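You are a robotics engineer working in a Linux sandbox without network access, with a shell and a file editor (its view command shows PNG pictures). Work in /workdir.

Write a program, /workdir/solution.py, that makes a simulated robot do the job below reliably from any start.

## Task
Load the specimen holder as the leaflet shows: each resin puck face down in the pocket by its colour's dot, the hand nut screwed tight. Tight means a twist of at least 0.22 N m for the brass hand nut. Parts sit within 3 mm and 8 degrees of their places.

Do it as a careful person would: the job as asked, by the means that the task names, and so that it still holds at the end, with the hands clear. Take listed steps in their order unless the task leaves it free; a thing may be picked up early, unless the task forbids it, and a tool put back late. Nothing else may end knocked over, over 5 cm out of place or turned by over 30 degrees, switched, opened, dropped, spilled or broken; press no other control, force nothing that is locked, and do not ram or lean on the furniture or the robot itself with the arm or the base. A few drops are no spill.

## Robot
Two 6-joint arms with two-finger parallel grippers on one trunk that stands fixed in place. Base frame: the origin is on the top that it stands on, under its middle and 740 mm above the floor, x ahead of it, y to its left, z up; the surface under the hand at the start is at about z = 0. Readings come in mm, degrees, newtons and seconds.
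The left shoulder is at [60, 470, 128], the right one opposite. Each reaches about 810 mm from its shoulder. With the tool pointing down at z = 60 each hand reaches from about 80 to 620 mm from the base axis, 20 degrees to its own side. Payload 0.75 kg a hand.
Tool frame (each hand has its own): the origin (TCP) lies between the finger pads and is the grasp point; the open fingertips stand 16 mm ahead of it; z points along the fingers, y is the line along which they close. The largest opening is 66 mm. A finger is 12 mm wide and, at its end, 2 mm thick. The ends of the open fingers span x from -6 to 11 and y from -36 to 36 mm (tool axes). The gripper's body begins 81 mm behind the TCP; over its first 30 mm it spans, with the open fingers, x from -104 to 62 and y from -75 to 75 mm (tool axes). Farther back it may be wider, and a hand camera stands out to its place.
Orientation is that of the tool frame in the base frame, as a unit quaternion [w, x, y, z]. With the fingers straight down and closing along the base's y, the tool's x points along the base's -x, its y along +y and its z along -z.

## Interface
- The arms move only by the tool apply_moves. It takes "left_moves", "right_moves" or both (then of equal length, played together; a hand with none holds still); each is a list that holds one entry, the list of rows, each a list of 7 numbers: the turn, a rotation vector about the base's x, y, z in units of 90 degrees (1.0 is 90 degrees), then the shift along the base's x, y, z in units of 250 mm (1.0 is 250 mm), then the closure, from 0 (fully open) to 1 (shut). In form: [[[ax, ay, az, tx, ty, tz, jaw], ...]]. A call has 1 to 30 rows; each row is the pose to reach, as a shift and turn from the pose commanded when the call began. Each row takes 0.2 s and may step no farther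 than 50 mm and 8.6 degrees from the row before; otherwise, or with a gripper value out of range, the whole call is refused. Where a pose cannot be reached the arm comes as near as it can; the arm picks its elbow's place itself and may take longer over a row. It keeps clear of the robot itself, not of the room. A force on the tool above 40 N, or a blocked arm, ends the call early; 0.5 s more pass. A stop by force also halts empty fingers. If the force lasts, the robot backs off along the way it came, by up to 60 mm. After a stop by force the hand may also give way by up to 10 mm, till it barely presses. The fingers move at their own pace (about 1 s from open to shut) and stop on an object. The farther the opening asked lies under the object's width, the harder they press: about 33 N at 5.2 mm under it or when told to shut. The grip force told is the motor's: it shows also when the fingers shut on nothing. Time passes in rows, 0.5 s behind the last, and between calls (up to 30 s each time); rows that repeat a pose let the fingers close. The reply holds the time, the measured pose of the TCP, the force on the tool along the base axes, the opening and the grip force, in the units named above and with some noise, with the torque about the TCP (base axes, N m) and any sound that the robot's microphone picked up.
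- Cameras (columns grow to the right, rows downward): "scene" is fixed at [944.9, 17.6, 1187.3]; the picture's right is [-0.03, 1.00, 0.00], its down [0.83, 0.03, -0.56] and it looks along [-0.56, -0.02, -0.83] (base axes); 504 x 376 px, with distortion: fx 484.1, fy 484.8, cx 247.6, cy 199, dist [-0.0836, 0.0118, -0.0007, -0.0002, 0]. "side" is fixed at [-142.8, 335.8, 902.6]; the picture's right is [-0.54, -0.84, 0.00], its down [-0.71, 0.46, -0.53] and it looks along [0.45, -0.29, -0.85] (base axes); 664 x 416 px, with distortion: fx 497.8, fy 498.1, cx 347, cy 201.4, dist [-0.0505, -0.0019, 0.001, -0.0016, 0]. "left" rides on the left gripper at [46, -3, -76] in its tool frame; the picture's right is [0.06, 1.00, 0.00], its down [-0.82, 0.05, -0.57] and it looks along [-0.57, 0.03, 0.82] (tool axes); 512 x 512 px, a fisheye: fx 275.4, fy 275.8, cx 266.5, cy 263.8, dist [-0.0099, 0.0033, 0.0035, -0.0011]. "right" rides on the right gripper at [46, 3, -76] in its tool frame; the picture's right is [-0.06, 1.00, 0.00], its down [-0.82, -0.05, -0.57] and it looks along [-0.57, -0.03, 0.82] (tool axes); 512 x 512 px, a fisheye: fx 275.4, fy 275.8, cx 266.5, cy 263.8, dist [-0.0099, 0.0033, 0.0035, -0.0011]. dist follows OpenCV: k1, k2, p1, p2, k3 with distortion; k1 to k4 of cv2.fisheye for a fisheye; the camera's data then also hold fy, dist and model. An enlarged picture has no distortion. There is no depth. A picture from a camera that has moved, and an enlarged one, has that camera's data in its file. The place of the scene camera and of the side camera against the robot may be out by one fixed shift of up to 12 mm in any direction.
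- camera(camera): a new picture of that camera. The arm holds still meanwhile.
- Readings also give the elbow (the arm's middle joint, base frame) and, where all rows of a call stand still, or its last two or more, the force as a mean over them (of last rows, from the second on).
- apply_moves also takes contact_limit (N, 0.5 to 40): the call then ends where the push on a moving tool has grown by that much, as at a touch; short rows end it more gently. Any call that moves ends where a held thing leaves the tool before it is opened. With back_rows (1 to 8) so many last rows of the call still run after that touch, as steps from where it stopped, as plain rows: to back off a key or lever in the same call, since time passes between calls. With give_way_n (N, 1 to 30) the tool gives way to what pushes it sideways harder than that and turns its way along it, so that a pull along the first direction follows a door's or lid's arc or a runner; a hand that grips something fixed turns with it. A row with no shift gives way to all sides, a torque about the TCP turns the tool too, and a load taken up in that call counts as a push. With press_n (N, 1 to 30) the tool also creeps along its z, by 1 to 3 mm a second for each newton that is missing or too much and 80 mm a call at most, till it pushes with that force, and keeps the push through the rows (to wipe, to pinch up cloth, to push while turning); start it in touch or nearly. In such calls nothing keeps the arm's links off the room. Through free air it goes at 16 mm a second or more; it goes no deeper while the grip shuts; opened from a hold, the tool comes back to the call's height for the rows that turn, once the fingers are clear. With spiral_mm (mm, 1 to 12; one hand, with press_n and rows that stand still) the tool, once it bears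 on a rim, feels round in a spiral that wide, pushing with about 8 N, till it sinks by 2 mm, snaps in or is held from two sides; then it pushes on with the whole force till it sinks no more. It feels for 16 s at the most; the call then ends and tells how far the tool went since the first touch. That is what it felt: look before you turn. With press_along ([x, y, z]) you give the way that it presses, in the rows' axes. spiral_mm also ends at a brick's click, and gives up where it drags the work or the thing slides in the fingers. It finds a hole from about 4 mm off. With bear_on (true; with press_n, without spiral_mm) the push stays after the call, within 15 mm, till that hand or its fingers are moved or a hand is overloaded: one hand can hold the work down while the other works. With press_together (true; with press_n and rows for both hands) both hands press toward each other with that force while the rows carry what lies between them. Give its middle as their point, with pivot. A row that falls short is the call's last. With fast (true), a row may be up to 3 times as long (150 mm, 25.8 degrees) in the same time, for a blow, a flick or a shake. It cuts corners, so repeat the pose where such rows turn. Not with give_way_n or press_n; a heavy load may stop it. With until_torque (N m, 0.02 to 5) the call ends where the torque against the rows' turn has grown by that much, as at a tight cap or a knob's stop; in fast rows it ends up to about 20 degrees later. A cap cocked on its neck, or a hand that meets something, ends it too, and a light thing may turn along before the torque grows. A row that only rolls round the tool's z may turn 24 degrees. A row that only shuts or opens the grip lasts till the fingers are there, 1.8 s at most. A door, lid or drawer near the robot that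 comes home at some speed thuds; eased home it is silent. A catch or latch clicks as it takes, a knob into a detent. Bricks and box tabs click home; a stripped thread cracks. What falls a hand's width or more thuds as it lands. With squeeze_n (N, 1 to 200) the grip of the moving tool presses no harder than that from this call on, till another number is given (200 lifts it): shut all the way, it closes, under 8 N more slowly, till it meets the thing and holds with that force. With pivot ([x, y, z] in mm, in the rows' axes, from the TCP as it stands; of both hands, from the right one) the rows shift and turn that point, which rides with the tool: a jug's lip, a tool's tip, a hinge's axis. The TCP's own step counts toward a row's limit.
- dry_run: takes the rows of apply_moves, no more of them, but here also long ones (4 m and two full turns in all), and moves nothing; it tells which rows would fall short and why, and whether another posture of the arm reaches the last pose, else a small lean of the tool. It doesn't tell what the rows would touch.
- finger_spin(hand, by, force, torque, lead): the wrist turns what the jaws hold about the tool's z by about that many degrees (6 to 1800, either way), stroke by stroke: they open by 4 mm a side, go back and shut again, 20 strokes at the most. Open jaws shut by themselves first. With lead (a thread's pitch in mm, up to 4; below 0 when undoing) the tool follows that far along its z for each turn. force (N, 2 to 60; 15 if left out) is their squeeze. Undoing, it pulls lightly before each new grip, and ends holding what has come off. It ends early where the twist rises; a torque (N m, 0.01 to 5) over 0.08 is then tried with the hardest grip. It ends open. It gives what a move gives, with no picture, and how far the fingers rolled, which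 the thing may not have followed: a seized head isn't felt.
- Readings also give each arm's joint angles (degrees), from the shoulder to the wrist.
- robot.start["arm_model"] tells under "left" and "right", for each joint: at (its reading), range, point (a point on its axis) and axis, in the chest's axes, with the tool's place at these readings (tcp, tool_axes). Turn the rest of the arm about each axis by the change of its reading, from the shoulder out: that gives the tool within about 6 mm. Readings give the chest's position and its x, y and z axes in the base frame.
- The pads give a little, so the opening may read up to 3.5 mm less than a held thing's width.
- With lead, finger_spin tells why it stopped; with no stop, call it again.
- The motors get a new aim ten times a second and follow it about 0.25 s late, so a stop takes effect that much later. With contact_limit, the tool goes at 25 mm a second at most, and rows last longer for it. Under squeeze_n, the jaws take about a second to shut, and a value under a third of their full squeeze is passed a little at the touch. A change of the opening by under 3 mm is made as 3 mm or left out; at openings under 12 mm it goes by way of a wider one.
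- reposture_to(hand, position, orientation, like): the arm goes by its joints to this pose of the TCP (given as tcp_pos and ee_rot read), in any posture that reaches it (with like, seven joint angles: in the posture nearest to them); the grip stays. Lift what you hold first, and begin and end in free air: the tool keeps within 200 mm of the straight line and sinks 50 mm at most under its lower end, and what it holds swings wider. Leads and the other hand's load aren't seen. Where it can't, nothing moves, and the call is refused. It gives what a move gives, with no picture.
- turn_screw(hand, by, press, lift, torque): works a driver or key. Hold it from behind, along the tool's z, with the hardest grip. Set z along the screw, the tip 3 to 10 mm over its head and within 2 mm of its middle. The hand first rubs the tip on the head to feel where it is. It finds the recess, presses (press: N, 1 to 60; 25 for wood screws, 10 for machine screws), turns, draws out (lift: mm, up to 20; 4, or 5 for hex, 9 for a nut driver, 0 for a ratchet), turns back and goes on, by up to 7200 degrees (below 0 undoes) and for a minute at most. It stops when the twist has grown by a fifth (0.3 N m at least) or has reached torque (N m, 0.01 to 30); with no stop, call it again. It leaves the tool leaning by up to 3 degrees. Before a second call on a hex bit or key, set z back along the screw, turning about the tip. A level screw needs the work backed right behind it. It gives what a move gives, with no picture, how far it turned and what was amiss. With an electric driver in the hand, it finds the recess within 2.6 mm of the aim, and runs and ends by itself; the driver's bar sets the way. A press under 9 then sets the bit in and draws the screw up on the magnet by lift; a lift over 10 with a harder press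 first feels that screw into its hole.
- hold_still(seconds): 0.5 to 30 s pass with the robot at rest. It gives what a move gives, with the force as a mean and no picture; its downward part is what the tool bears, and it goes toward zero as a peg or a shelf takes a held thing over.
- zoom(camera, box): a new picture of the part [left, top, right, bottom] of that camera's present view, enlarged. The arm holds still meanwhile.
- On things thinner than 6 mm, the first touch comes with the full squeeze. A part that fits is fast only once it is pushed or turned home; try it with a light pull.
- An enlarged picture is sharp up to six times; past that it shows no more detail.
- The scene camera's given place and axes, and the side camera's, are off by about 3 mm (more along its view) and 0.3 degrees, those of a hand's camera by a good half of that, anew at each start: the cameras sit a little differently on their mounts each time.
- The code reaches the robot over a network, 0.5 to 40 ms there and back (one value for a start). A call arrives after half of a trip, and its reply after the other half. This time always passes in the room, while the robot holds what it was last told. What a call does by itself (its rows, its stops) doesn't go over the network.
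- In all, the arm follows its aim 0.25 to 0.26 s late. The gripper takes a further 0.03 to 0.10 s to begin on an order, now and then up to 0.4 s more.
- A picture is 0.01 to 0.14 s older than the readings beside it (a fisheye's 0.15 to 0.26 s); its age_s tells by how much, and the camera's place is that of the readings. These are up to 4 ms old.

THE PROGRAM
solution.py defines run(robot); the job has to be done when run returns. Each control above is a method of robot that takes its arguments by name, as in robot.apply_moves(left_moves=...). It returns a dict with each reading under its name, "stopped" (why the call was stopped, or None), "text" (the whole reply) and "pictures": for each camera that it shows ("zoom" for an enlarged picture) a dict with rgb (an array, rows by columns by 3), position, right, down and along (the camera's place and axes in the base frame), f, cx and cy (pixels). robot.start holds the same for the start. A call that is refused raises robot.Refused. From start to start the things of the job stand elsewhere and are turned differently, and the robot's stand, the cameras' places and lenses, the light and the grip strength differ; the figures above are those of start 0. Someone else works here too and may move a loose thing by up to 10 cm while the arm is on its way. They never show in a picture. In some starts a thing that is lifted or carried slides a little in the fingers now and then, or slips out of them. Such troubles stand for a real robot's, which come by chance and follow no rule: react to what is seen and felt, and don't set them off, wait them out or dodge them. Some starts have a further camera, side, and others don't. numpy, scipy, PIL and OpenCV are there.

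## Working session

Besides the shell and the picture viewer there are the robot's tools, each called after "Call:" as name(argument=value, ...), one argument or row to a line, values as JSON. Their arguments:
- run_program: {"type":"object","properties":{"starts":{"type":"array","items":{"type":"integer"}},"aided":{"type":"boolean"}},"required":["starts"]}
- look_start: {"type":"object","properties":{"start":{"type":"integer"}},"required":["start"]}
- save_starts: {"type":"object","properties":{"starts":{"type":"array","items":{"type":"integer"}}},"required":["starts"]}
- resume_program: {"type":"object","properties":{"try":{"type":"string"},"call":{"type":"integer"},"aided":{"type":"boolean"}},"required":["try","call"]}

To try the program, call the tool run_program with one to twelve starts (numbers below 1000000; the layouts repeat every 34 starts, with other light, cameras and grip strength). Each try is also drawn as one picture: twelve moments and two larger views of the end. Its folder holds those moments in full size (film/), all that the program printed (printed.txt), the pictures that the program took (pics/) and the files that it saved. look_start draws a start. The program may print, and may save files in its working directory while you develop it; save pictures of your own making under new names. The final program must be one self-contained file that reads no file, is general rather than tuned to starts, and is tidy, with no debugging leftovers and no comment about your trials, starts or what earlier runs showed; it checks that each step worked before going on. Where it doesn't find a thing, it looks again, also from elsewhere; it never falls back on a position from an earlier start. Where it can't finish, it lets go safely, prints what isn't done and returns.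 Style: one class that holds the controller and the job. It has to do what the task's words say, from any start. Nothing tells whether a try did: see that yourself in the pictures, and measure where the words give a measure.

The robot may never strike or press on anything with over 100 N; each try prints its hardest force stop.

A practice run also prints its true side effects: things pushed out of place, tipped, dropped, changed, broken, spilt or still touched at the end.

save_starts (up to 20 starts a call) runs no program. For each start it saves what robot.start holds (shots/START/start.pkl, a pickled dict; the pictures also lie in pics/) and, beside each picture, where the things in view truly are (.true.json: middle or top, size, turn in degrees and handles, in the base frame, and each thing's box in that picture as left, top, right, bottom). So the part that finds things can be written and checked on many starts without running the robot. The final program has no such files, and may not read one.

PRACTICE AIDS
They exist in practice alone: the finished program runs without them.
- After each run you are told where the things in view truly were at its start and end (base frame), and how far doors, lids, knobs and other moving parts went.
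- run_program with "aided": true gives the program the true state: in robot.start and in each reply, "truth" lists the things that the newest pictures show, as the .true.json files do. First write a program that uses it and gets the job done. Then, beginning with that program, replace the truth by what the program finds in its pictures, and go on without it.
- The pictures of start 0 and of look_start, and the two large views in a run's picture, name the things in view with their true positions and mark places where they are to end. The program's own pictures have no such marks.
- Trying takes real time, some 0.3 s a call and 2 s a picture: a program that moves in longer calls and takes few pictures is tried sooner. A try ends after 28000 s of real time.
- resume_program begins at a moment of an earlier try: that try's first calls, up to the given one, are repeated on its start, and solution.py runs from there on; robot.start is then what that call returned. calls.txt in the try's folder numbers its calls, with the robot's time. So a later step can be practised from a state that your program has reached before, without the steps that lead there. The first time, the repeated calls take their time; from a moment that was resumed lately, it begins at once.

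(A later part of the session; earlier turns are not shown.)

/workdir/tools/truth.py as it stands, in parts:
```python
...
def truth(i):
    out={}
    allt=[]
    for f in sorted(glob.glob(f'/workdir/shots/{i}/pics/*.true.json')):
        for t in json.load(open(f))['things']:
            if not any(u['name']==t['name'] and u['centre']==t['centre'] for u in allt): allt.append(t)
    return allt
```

```bash
cd /workdir && cat dev/vis.py dev/calib.py && cat tools/truth.py tools/mont.py
```

```text
import numpy as np, cv2, json
from base import *
class Cam:
    def __init__(s,d):
        s.rgb=d['rgb']; s.p=np.array(d['position'],float)
        U,_,V=np.linalg.svd(np.array([d['right'],d['down'],d['along']],float).T); s.R=U@V
        s.f=np.array([d['f'],d.get('fy',d['f'])]); s.c=np.array([d['cx'],d['cy']]); s.k=np.array(d.get('dist',[0]*5),float); s.fish=d.get('model')=='fisheye'
    def pix(s,X):
        x,y,z=X[...,0],X[...,1],X[...,2]; k=s.k
        if s.fish:
            r=np.hypot(x,y)+1e-9; t=np.arctan2(r,z); t2=t*t
            g=t*(1+t2*(k[0]+t2*(k[1]+t2*(k[2]+t2*k[3]))))/r
            u,v=x*g,y*g
        else:
            z=np.maximum(z,1e-3); x=x/z; y=y/z; r2=np.minimum(x*x+y*y,1.5); g=1+r2*(k[0]+r2*(k[1]+r2*k[4]))
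            u=x*g+2*k[2]*x*y+k[3]*(r2+2*x*x); v=y*g+k[2]*(r2+2*y*y)+2*k[3]*x*y
        return np.stack([u,v],-1)*s.f+s.c
    def proj(s,P): return s.pix((np.asarray(P,float)-s.p)@s.R)
    def ray(s,uv):
        m=(np.asarray(uv,float)-s.c)/s.f; k=s.k
        if s.fish:
            d=np.linalg.norm(m,axis=-1)+1e-9; t=d.copy()
            for _ in range(6): t2=t*t; t=d/(1+t2*(k[0]+t2*(k[1]+t2*(k[2]+t2*k[3]))))
            X=np.concatenate([m*(np.sin(t)/d)[...,None],np.cos(t)[...,None]],-1)
        else:
            X=np.concatenate([m,np.ones_like(m[...,:1])],-1)
            for _ in range(6): X[...,:2]+=m-(s.pix(X)-s.c)/s.f
            X/=np.linalg.norm(X,axis=-1,keepdims=True)
        return X@s.R.T
    def hit(s,uv,z):
        r=s.ray(uv); return s.p+r*((z-s.p[2])/r[...,2:3])
    def ortho(s,c,yaw,half,res,z):
        n=int(2*half/res); a=(np.arange(n)-(n-1)/2)*res; X,Y=np.meshgrid(a,-a)
        P=np.stack([X,Y,0*X],-1)@Rz(yaw).T+[c[0],c[1],z]
        uv=s.proj(P).astype(np.float32)
        return cv2.remap(s.rgb,uv[...,0],uv[...,1],cv2.INTER_CUBIC)
def load(fn):
    d=json.load(open(fn[:-4]+'.json')); d['rgb']=cv2.imread(fn)[...,::-1].copy(); return Cam(d)

def Tm(R,p):
    T=np.eye(4); T[:3,:3]=R; T[:3,3]=p; return T
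def inv(T): return Tm(T[:3,:3].T,-T[:3,:3].T@T[:3,3])
def ap(T,P): return P@T[:3,:3].T+T[:3,3]
def polar(r,a): return np.array([r*np.cos(np.radians(a)),r*np.sin(np.radians(a))])
def circle(c,r,z,n):
    a=np.arange(n)*2*np.pi/n
    return np.stack([c[0]+r*np.cos(a),c[1]+r*np.sin(a),z+0*a,-np.sin(a),np.cos(a),0*a],1)
def rrect(w,h,r,z,step=4):
    out=[]
    for k in range(4):
        a,b=(w/2,h/2) if k%2==0 else (h/2,w/2); R=Rz(90*k)
        y=np.linspace(-(b-r),b-r,int(2*b/step)); P=np.stack([a+0*y,y,z+0*y],1)@R.T
        out.append(np.hstack([P,np.tile(R[:,1],(len(y),1))]))
    return np.vstack(out)
def grads(rgb,sig):
    g=np.log(cv2.GaussianBlur(rgb.astype(np.float32),(0,0),sig)+25)
    return np.dstack([cv2.Sobel(g,cv2.CV_32F,1,0,scale=1/8),cv2.Sobel(g,cv2.CV_32F,0,1,scale=1/8)])
def samp(img,uv):
    sh=uv.shape[:-1]; u=uv.reshape(-1,2).astype(np.float32); n=len(u); m=-(-n//1024)*1024
    u=np.vstack([u,np.zeros((m-n,2),np.float32)]).reshape(-1,1024,2)
    return cv2.remap(img,u,None,cv2.INTER_LINEAR).reshape(m,-1)[:n].reshape(*sh,-1)
def resp(G,uv,nrm):
    gx=samp(G[0],uv); gy=samp(G[1],uv)
    a=np.linalg.norm(gx*nrm[...,:1]+gy*nrm[...,1:],axis=-1); b=np.linalg.norm(gy*nrm[...,:1]-gx*nrm[...,1:],axis=-1)
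    return np.maximum(a-b,0)
def G2(rgb,sig):
    g=grads(rgb,sig); return np.ascontiguousarray(g[...,:3]),np.ascontiguousarray(g[...,3:])
def normals(cam,Tc,E):
    X=ap(Tc,E[:,:3]); uv=cam.pix(X); t=cam.pix(X+0.3*E[:,3:]@Tc[:3,:3].T)-uv; t/=np.linalg.norm(t,axis=1,keepdims=True)+1e-9
    return uv,np.stack([t[:,1],-t[:,0]],1)
def search(G,uv,n,rng):
    s=np.arange(-rng,rng+.01,0.5); r=resp(G,uv[:,None]+s[None,:,None]*n[:,None],n[:,None])
    pk=np.zeros_like(r); m=(r[:,1:-1]>=r[:,:-2])&(r[:,1:-1]>r[:,2:]); pk[:,1:-1]=np.where(m,r[:,1:-1],0)
    k=np.argmax(np.sqrt(pk)*np.exp(-0.5*(s/rng)**2),1).clip(1,len(s)-2); i=np.arange(len(k))
    a,b,c=r[i,k-1],r[i,k],r[i,k+1]
    return s[k]+0.25*(a-c)/np.minimum(a-2*b+c,-1e-9)*(pk[i,k]>0),pk[i,k]
def delta(x,c=np.zeros(3)):
    R=rv(x[3:]); return Tm(R,x[:3]+c-R@c)
def draw(cam,uv,scale=2,col=(255,0,255),im=None):
    if im is None: im=cv2.resize(cam.rgb[...,::-1],None,fx=scale,fy=scale,interpolation=cv2.INTER_CUBIC)
    for u in ((uv+.5)*scale-.5): cv2.circle(im,(int(round(u[0])),int(round(u[1]))),0,col,-1)
    return im
import sys; sys.path.insert(0,'/workdir/dev'); sys.path.insert(0,'/workdir/tools')
from vis import *
from mont import mont
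from truth import truth
def disc(z=10):
    E=[circle([0,0],80,z,80),circle([0,0],15,23,20),circle([0,0],5.6,23,10)]
    for k in range(6): E+=[circle(polar(52,60*k),16,z,24),circle(polar(74.2,60*k),4.7,z,10)]
    for a in (30,150,270): E+=[circle(polar(64,a),4.6,z,10)]
    E+=[circle(polar(68,90),3.7,z,10)]
    return np.vstack(E)
def pp(z=5):
    E=[circle([0,0],76,z,80),circle([0,0],15,20,20),circle([0,0],5.8,20,10)]
    for k in range(6): E+=[circle(polar(52,60*k),8.5,z,16)]
    for a in (30,150,270): E+=[circle(polar(64,a),7,z,14)]
    return np.vstack(E)
def world(T):
    out={}
    for t in T:
        W=Tm(Rz(t['yaw']),[*t['centre'][:2],t['foot_top_z'][0]]); n=t['name']
        if 'disc' in n: E=disc()
        elif 'pressure' in n: E=pp()
        elif 'levelling' in n: E=np.vstack([rrect(170,170,12,10),circle([0,0],4.5,75,8)])
        elif 'board' in n: E=rrect(220,250,8,18,6)
        elif 'puck' in n and t['tilt']==0: E=circle([0,0],15,24,20)
        else: continue
        out[n]=np.hstack([ap(W,E[:,:3]),E[:,3:]@W[:3,:3].T])
    return out
def mask_of(rgbs):
    m=np.percentile(np.array([r.mean(2) for r in rgbs]),85,axis=0)
    return cv2.erode((m>95).astype(np.uint8),np.ones((7,7)))
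def ok(mask,uv):
    return (samp(mask.astype(np.float32),uv)[...,0]>.99)
def fitcam(cam,E,mask,Tc,coarse=True):
    if coarse:
        G=G2(cam.rgb,2.0); best=(-1,)
        uv,n=normals(cam,Tc,E); v=ok(mask,uv)&(np.linalg.norm(ap(Tc,E[:,:3]),axis=1)<380); Ev=E[v][::2]; n=n[v][::2]; X=ap(Tc,Ev[:,:3])
        g=np.radians(np.arange(-7,7.1,.7)); 
        for rz in np.radians(np.arange(-6,6.1,1.5)):
            ws=np.array([[a,b,rz] for a in g for b in g]); Rs=Rot.from_rotvec(ws).as_matrix()
            u=cam.pix(np.einsum('kij,nj->kni',Rs,X)); r=resp(G,u,n[None]); sc=(r/(r+.02)*ok(mask,u)).sum(1)
            k=sc.argmax()
            if sc[k]>best[0]: best=(sc[k],Rs[k])
        Tc=Tm(best[1],[0,0,0])@Tc
    for rng,sig in [(8,1.5)]*4+[(5,1.2)]*3+[(3,.8)]*3+[(2,.7)]*2:
        G=G2(cam.rgb,sig); uv,n=normals(cam,Tc,E); v=ok(mask,uv)&(np.linalg.norm(ap(Tc,E[:,:3]),axis=1)<420); uv,n,X=uv[v],n[v],ap(Tc,E[v,:3])
        d,s=search(G,uv,n,rng); w0=s/(s+.02)
        J=np.stack([((cam.pix(ap(delta(e),X))-uv)*n).sum(1)/e.sum() for e in np.diag([.01]*3+[1e-4]*3)],1)
        x=np.zeros(6)
        for _ in range(4):
            w=w0/(1+((d-J@x)/(rng/4))**2); x=np.linalg.solve((J.T*w)@J+np.diag([.01]*3+[100]*3),(J.T*w)@d)
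        Tc=delta(x)@Tc
    return Tc,np.mean((abs(d)<.8)&(s>.01)),uv
if __name__=='__main__':
    L=pickle.load(open('/workdir/runs/006_start3/log.pkl','rb')); W=world(truth(3)); E=np.vstack(list(W.values()))
    out=[]; ims=[]
    for h in ('left','right'):
        S=[(L[i-1][2],Cam(r['pictures'][h])) for i,(n,kw,r) in enumerate(L) if n=='camera' and kw['camera']==h]
        mask=mask_of([c.rgb for _,c in S])
        for r,c in S:
            T0=Tm(c.R,c.p); Tc,q,uv=fitcam(c,E,mask,inv(T0)); T1=inv(Tc)
            Tt=Tm(q2R(r[h+'_ee_rot']),r[h+'_tcp_pos']); Tt1=T1@inv(T0)@Tt
            print(h,np.round(qof(r,h)),round(q,2),'dp',np.round(Tt1[:3,3]-Tt[:3,3],1),'drot(tool)',np.round(np.degrees(logR(Tt[:3,:3].T@Tt1[:3,:3])),1),'dq',np.round(ik(h,Tt1[:3,3],Tt1[:3,:3])-qof(r,h),1))
            out.append((h,r,T0,T1,q)); ims.append(draw(c,uv,1))
    pickle.dump(out,open('/workdir/v/cal3.pkl','wb'))
    mont(ims[:4]+ims[26:30],'/workdir/v/a.png',4,1)
import json,glob
def truth(i):
    out={}
    allt=[]
    for f in sorted(glob.glob(f'/workdir/shots/{i}/pics/*.true.json')):
        for t in json.load(open(f))['things']:
            if not any(u['name']==t['name'] and u['centre']==t['centre'] for u in allt): allt.append(t)
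    return allt
import sys, cv2, numpy as np
def mont(files, out, cols=3, scale=1.0, labels=None):
    ims=[cv2.imread(f) if isinstance(f,str) else f for f in files]
    ims=[cv2.resize(i,None,fx=scale,fy=scale,interpolation=cv2.INTER_CUBIC if scale>1 else cv2.INTER_AREA) for i in ims]
    h=max(i.shape[0] for i in ims); w=max(i.shape[1] for i in ims)
    rows=(len(ims)+cols-1)//cols
    M=np.zeros((rows*h,cols*w,3),np.uint8)
    for k,i in enumerate(ims):
        r,c=divmod(k,cols); M[r*h:r*h+i.shape[0],c*w:c*w+i.shape[1]]=i
        t=labels[k] if labels else (files[k].split('/')[-1] if isinstance(files[k],str) else str(k))
        cv2.putText(M,t,(c*w+3,r*h+14),0,0.5,(0,255,255),1)
    cv2.imwrite(out,M)
if __name__=='__main__':
    mont(sys.argv[4:],sys.argv[1],int(sys.argv[2]),float(sys.argv[3]))
```

View /workdir/start0/pics/000_scene.png

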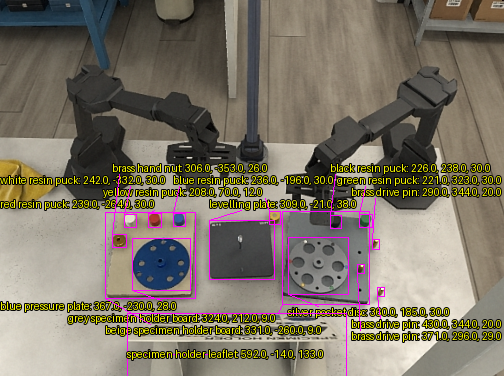

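```bash
cd /workdir && cat solution.py && ls runs/008_start7/pics | head -50 && python3 tools/mont.py v/a.png 4 0.9 $(ls runs/008_start7/pics/*.png | tail -12)
```

```text
import sys, os; sys.path.insert(0,'/workdir/dev')
from vis import *
VIEWS=[(330,230,215,0,-8,0),(330,40,190,-60,0,0),(230,210,190,-135,-15,0),(250,330,170,-80,12,0),(390,260,180,50,-15,0),(330,150,130,-25,10,15)]
def trunk(L):
    h='left'; p=[330,200,200]; sync(L,'right',[250,-430,260],orient('right',[250,-430,260])); sync(L,h,p,orient(h,p)); out=[]
    for y in (150,75,0,-60):
      for z in (30,150):
        for yaw in (0,-90,-150,90):
            P=np.array([320,y,z]); R=orient(h,P,yaw); p0,R0=L.cmd[h]
            rows=[[float(v) for v in list(logR(R@R0.T)/(np.pi/2))+list((np.array([x,y,z])-p0)/250)+[0]] for x in range(280,20,-10)]
            r=L.call('dry_run',left_moves=[rows]); print(y,z,yaw,r['text'][:150].replace('left hand would fall short: ',''))
def run(robot):
    L=Log(robot); k=int(os.getcwd().split('start')[-1])
    if k==2: return trunk(L)
    for h in ('left','right'): p=[230,-420*SG[h],240]; sync(L,h,p,orient(h,p))
    for h in ('left','right'):
        m=-SG[h]
        for x,y,z,yaw,lean,side in VIEWS:
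            jgo(L,h,ik(h,[x,m*y,z],Rz(m*yaw)@Ry(-lean)@Rx(m*side)@DOWN),hold=2); L.call('camera',camera=h)
        p=[230,420*m,240]; jgo(L,h,ik(h,p,orient(h,p)))
    L.save()
000_left.json
000_left.png
000_right.json
000_right.png
000_scene.json
000_scene.png
000_side.json
000_side.png
005_left.json
005_left.png
007_left.json
007_left.png
010_left.json
010_left.png
012_left.json
012_left.png
015_left.json
015_left.png
017_left.json
017_left.png
021_right.json
021_right.png
024_right.json
024_right.png
026_right.json
026_right.png
029_right.json
029_right.png
031_right.json
031_right.png
034_right.json
034_right.png
```

View /workdir/v/a.png

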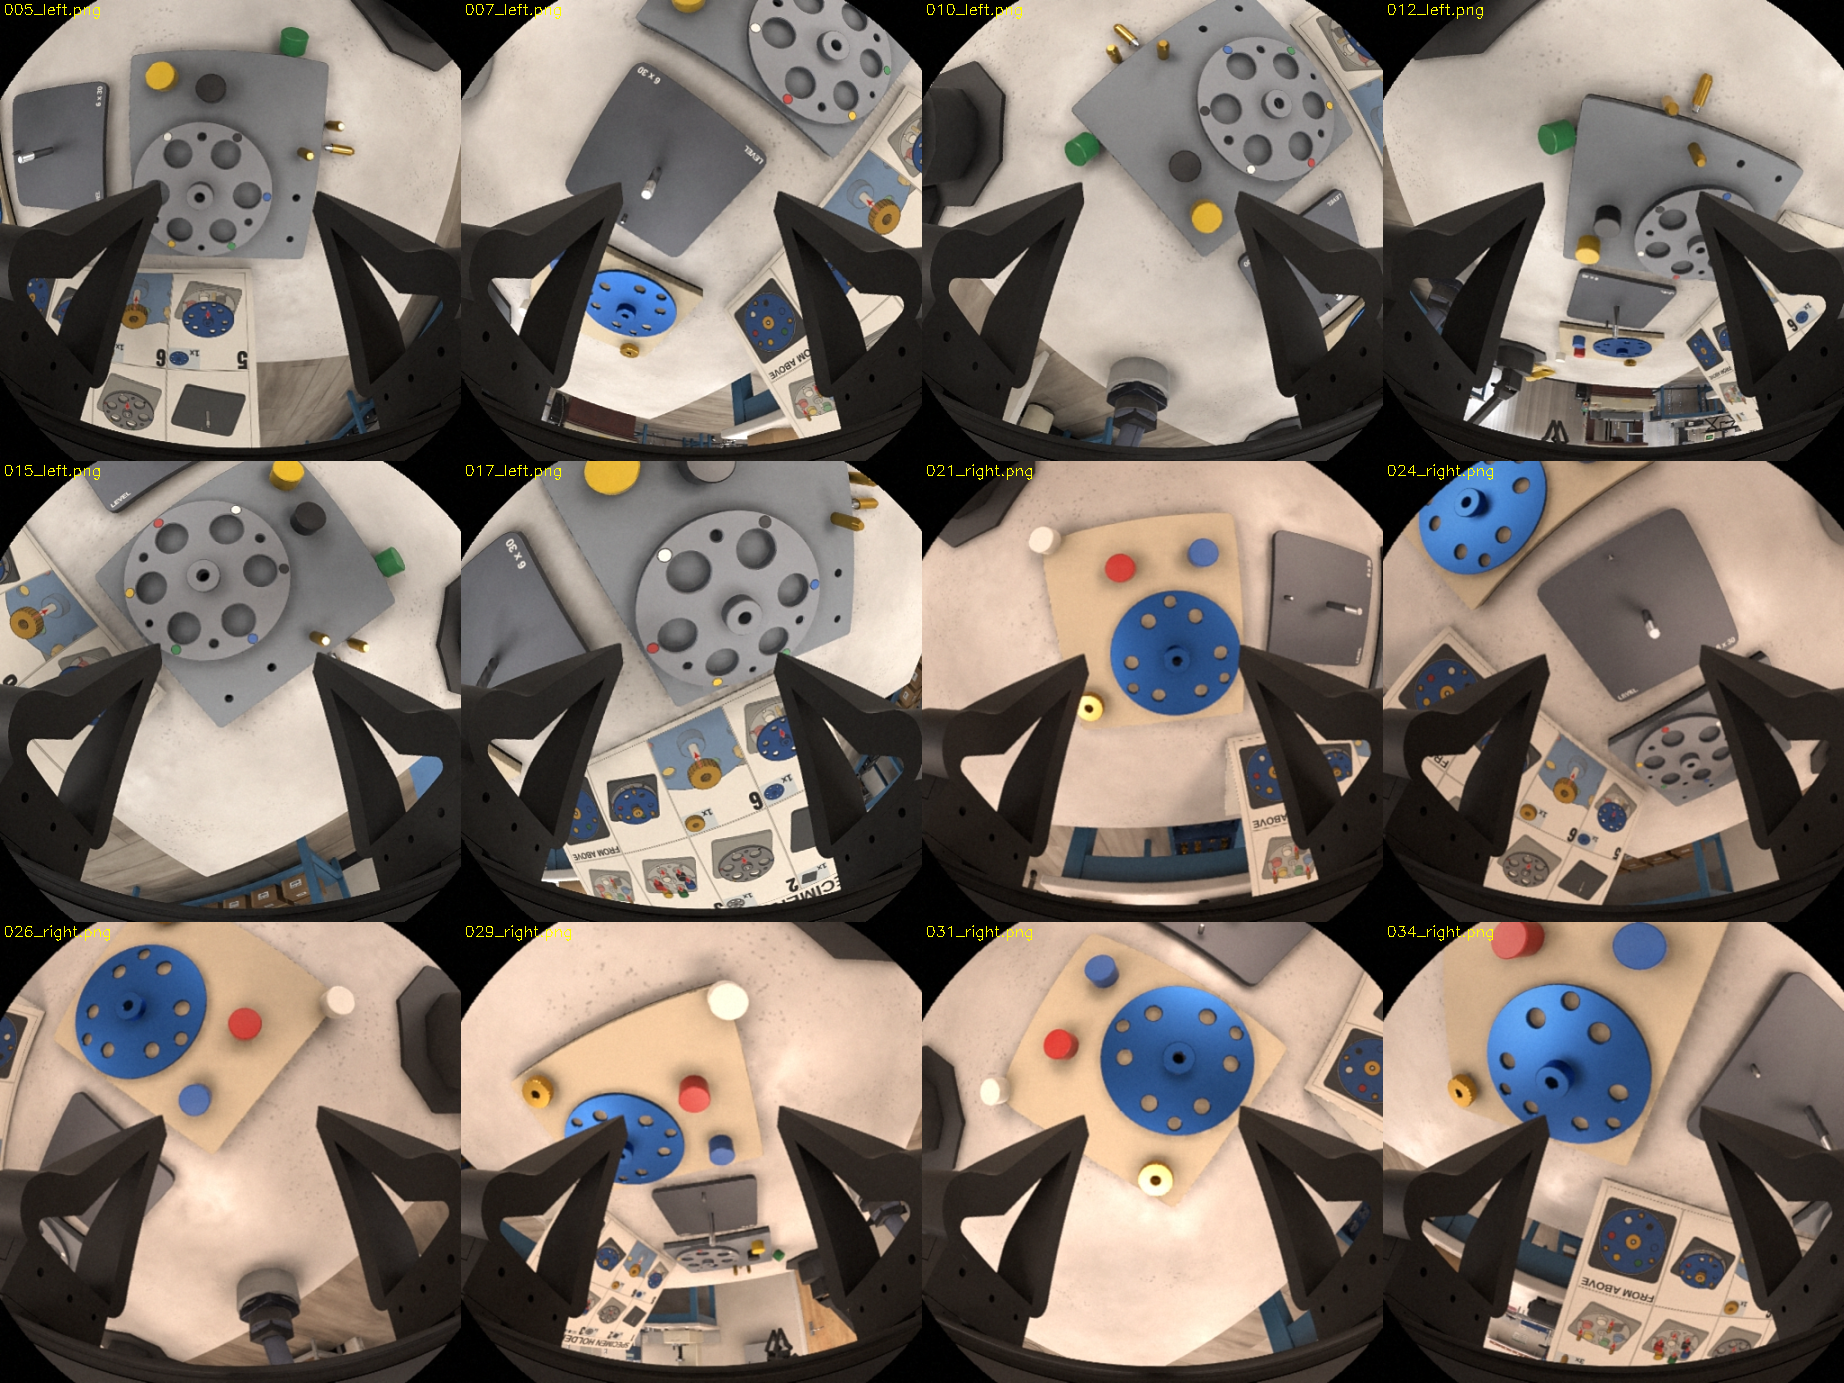

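```bash
cd /workdir && python3 - <<'E'
import sys; sys.path.insert(0,'tools')
from truth import truth
import numpy as np
for i in range(34):
    T=truth(i); s=f'{i}: '
    for t in T:
        n=t['name']
        if 'leaflet' in n or 'board' in n or 'cloth' in n: continue
        short=n.replace(' resin puck','').replace('brass drive ','').replace('brass hand ','').replace('silver pocket ','').replace('blue pressure plate','PP').replace('levelling plate','LEV')
        if short in('LEV','disc','PP'): s+=f"{short}({t['centre'][0]:.0f},{t['centre'][1]:.0f},z{t['foot_top_z'][0]:.0f},{t['yaw']:.0f}{',T%d'%t['tilt'] if t['tilt'] else ''}) "
        elif t['tilt']>1: s+=f"[{short} {t['centre'][0]:.0f},{t['centre'][1]:.0f},{t['centre'][2]:.0f} T{t['tilt']:.0f}] "
    print(s)
print(truth(7)[0])
E
```

```text
0: LEV(309,-21,z0,-85) disc(360,185,z18,-95) [yellow 208,70,12 T180] PP(367,-230,z18,-87) 
1: LEV(305,-10,z0,-90) disc(379,191,z18,4) [blue 257,-115,15 T90] PP(375,-245,z18,-97) [nut 330,-389,17 T57] 
2: LEV(291,-52,z0,-90) disc(373,151,z18,-90) PP(374,-303,z18,-94) 
3: LEV(286,-26,z0,-86) disc(385,182,z18,-90) PP(370,-227,z18,-87) 
4: LEV(309,-20,z0,-92) disc(337,189,z18,-92) [pin 285,329,29 T2] [green 226,370,15 T90] PP(388,-231,z18,-91) 
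5: LEV(352,1,z0,177) disc(373,201,z18,-90) [pin 394,367,6 T90] [blue 256,-101,15 T90] PP(376,-210,z18,-85) 
6: LEV(307,-29,z0,-88) disc(354,171,z18,-89) [pin 288,335,6 T90] PP(377,-226,z18,-92) [nut 358,-374,17 T53] 
7: LEV(313,-9,z0,175) disc(373,201,z18,-90) [pin 311,363,6 T90] [green 191,292,18 T37] PP(372,-217,z18,-89) 
8: LEV(352,-6,z0,-162) disc(373,201,z18,-90) PP(367,-226,z18,-88) 
9: LEV(253,-1,z0,-3) disc(379,183,z18,-2) PP(372,-240,z18,-90) [nut 366,-398,17 T90] 
10: LEV(315,-55,z0,-88) disc(373,151,z18,-90) [pin 284,317,6 T90] [blue 256,-176,15 T90] PP(368,-275,z18,-90) 
11: LEV(301,-17,z0,-97) disc(373,201,z18,-90) [yellow 188,80,15 T90] PP(374,-240,z18,-88) [nut 374,-391,17 T90] 
12: LEV(292,-4,z0,-88) disc(373,201,z18,-90) PP(373,-197,z18,2) 
13: LEV(294,-15,z0,-81) disc(373,201,z18,-90) PP(358,-263,z18,-99) 
14: LEV(349,-3,z0,-171) disc(373,201,z18,-90) PP(362,-225,z18,-77) 
15: LEV(288,-11,z0,-79) disc(373,201,z18,-90) PP(382,-246,z18,-95) 
16: LEV(332,-3,z0,177) disc(373,201,z18,-90) [pin 393,370,6 T90] PP(329,-211,z18,108) 
17: LEV(290,-4,z0,-83) disc(373,201,z18,-90) PP(387,-234,z18,-90) 
18: LEV(288,-20,z0,-89) disc(362,202,z18,-87) PP(378,-227,z18,-88) 
19: LEV(357,-10,z0,-6) disc(379,191,z18,-92) PP(367,-211,z18,-86) [nut 452,-354,17 T55] 
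20: LEV(305,-10,z0,-90) disc(373,201,z18,-90) [pin 351,362,6 T90] PP(355,-212,z18,16) 
21: LEV(262,-15,z0,-76) disc(373,201,z18,-90) PP(379,-237,z18,-97) [nut 392,-388,17 T55] 
22: LEV(313,-19,z0,-95) disc(382,189,z18,17) [yellow 208,68,15 T90] PP(387,-250,z18,-11) [nut 403,-398,18 T90] 
23: LEV(288,-8,z0,-85) disc(373,201,z18,-90) PP(364,-248,z18,-86) [nut 389,-395,17 T58] 
24: LEV(309,-70,z0,-83) disc(379,160,z18,-87) PP(387,-263,z18,-91) 
25: LEV(313,-56,z0,-104) disc(373,151,z18,-90) [pin 284,311,6 T90] PP(381,-297,z18,-97) 
26: LEV(306,-9,z0,107) disc(373,201,z18,-90) [pin 417,362,6 T90] PP(366,-233,z18,-90) 
27: LEV(286,-12,z0,-85) disc(372,195,z18,-92) PP(360,-238,z18,-84) 
28: LEV(355,-1,z0,15) disc(373,201,z18,-90) [pin 412,363,6 T90] PP(381,-227,z18,-87) [nut 394,-378,18 T90] 
29: LEV(308,-11,z0,-87) disc(377,210,z18,-177) [pin 282,366,6 T90] [pin 459,343,29 T4] [green 186,304,15 T90] [white 191,-342,15 T90] PP(385,-219,z18,-90) 
30: LEV(356,-16,z0,-166) disc(373,201,z18,-90) [pin 356,361,6 T90] PP(370,-232,z18,-83) [nut 331,-394,17 T90] 
31: LEV(292,11,z0,-92) disc(371,214,z18,-85) [blue 261,-87,15 T90] PP(386,-202,z18,-90) [nut 455,-353,17 T90] 
32: LEV(354,-17,z0,178) disc(373,201,z18,-90) [green 153,327,12 T180] PP(370,-238,z18,-91) [nut 471,-354,18 T90] 
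33: LEV(275,-10,z0,-180) disc(373,201,z18,-90) [pin 455,366,6 T90] PP(368,-206,z18,-88) [nut 495,-336,8 T180] 
{'name': 'levelling plate', 'centre': [313.0, -9.0, 38.0], 'size': [170.0, 170.0, 75.0], 'yaw': 175.0, 'tilt': 0, 'foot_top_z': [0.0, 75.0], 'box': [2, 46, 151, 210]}
```

```bash
cd /workdir && ls runs/007_start33/pics runs/007_start6/pics runs/007_start32/pics | tr '\n' ' '; python3 tools/mont.py v/a.png 5 0.7 $(ls runs/007_start6/pics/*zoom*.png | head -15)
```

```text
runs/007_start32/pics: 000_left.json 000_left.png 000_right.json 000_right.png 000_scene.json 000_scene.png 000_side.json 000_side.png 006_left.json 006_left.png 007_zoom.json 007_zoom.png 010_left.json 010_left.png 011_zoom.json 011_zoom.png 015_left.json 015_left.png 016_zoom.json 016_zoom.png 020_left.json 020_left.png 021_zoom.json 021_zoom.png 025_left.json 025_left.png 026_zoom.json 026_zoom.png 029_left.json 029_left.png 030_zoom.json 030_zoom.png 034_left.json 034_left.png 035_zoom.json 035_zoom.png 038_left.json 038_left.png 039_zoom.json 039_zoom.png 043_left.json 043_left.png 044_zoom.json 044_zoom.png 049_left.json 049_left.png 050_zoom.json 050_zoom.png 053_left.json 053_left.png 054_zoom.json 054_zoom.png 058_left.json 058_left.png 059_zoom.json 059_zoom.png 063_right.json 063_right.png 064_zoom.json 064_zoom.png 067_right.json 067_right.png 068_zoom.json 068_zoom.png 072_right.json 072_right.png 073_zoom.json 073_zoom.png 076_right.json 076_right.png 077_zoom.json 077_zoom.png 081_right.json 081_right.png 082_zoom.json 082_zoom.png 085_right.json 085_right.png 086_zoom.json 086_zoom.png  runs/007_start33/pics: 000_left.json 000_left.png 000_right.json 000_right.png 000_scene.json 000_scene.png 000_side.json 000_side.png 006_left.json 006_left.png 007_zoom.json 007_zoom.png 010_left.json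 010_left.png 011_zoom.json 011_zoom.png 015_left.json 015_left.png 016_zoom.json 016_zoom.png 019_left.json 019_left.png 020_zoom.json 020_zoom.png 024_left.json 024_left.png 025_zoom.json 025_zoom.png 028_left.json 028_left.png 029_zoom.json 029_zoom.png 033_left.json 033_left.png 034_zoom.json 034_zoom.png 037_left.json 037_left.png 038_zoom.json 038_zoom.png 042_left.json 042_left.png 043_zoom.json 043_zoom.png 047_left.json 047_left.png 048_zoom.json 048_zoom.png 051_right.json 051_right.png 052_zoom.json 052_zoom.png 057_right.json 057_right.png 058_zoom.json 058_zoom.png 061_right.json 061_right.png 062_zoom.json 062_zoom.png 066_right.json 066_right.png 067_zoom.json 067_zoom.png 070_right.json 070_right.png 071_zoom.json 071_zoom.png 075_right.json 075_right.png 076_zoom.json 076_zoom.png  runs/007_start6/pics: 000_left.json 000_left.png 000_right.json 000_right.png 000_scene.json 000_scene.png 000_side.json 000_side.png 006_left.json 006_left.png 007_zoom.json 007_zoom.png 010_left.json 010_left.png 012_zoom.json 012_zoom.png 015_left.json 015_left.png 016_zoom.json 016_zoom.png 020_left.json 020_left.png 021_zoom.json 021_zoom.png 024_left.json 024_left.png 025_zoom.json 025_zoom.png 029_left.json 029_left.png 030_zoom.json 030_zoom.png 034_left.json 034_left.png 035_zoom.json 035_zoom.png 039_left.json 039_left.png 040_zoom.json 040_zoom.png 044_left.json 044_left.png 045_zoom.json 045_zoom.png 049_left.json 049_left.png 050_zoom.json 050_zoom.png 053_right.json 053_right.png 054_zoom.json 054_zoom.png 058_right.json 058_right.png 059_zoom.json 059_zoom.png 062_right.json 062_right.png 063_zoom.json 063_zoom.png 067_right.json 067_right.png 068_zoom.json 068_zoom.png 071_right.json 071_right.png 072_zoom.json 072_zoom.png 076_right.json 076_right.png 077_zoom.json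 077_zoom.png 
```

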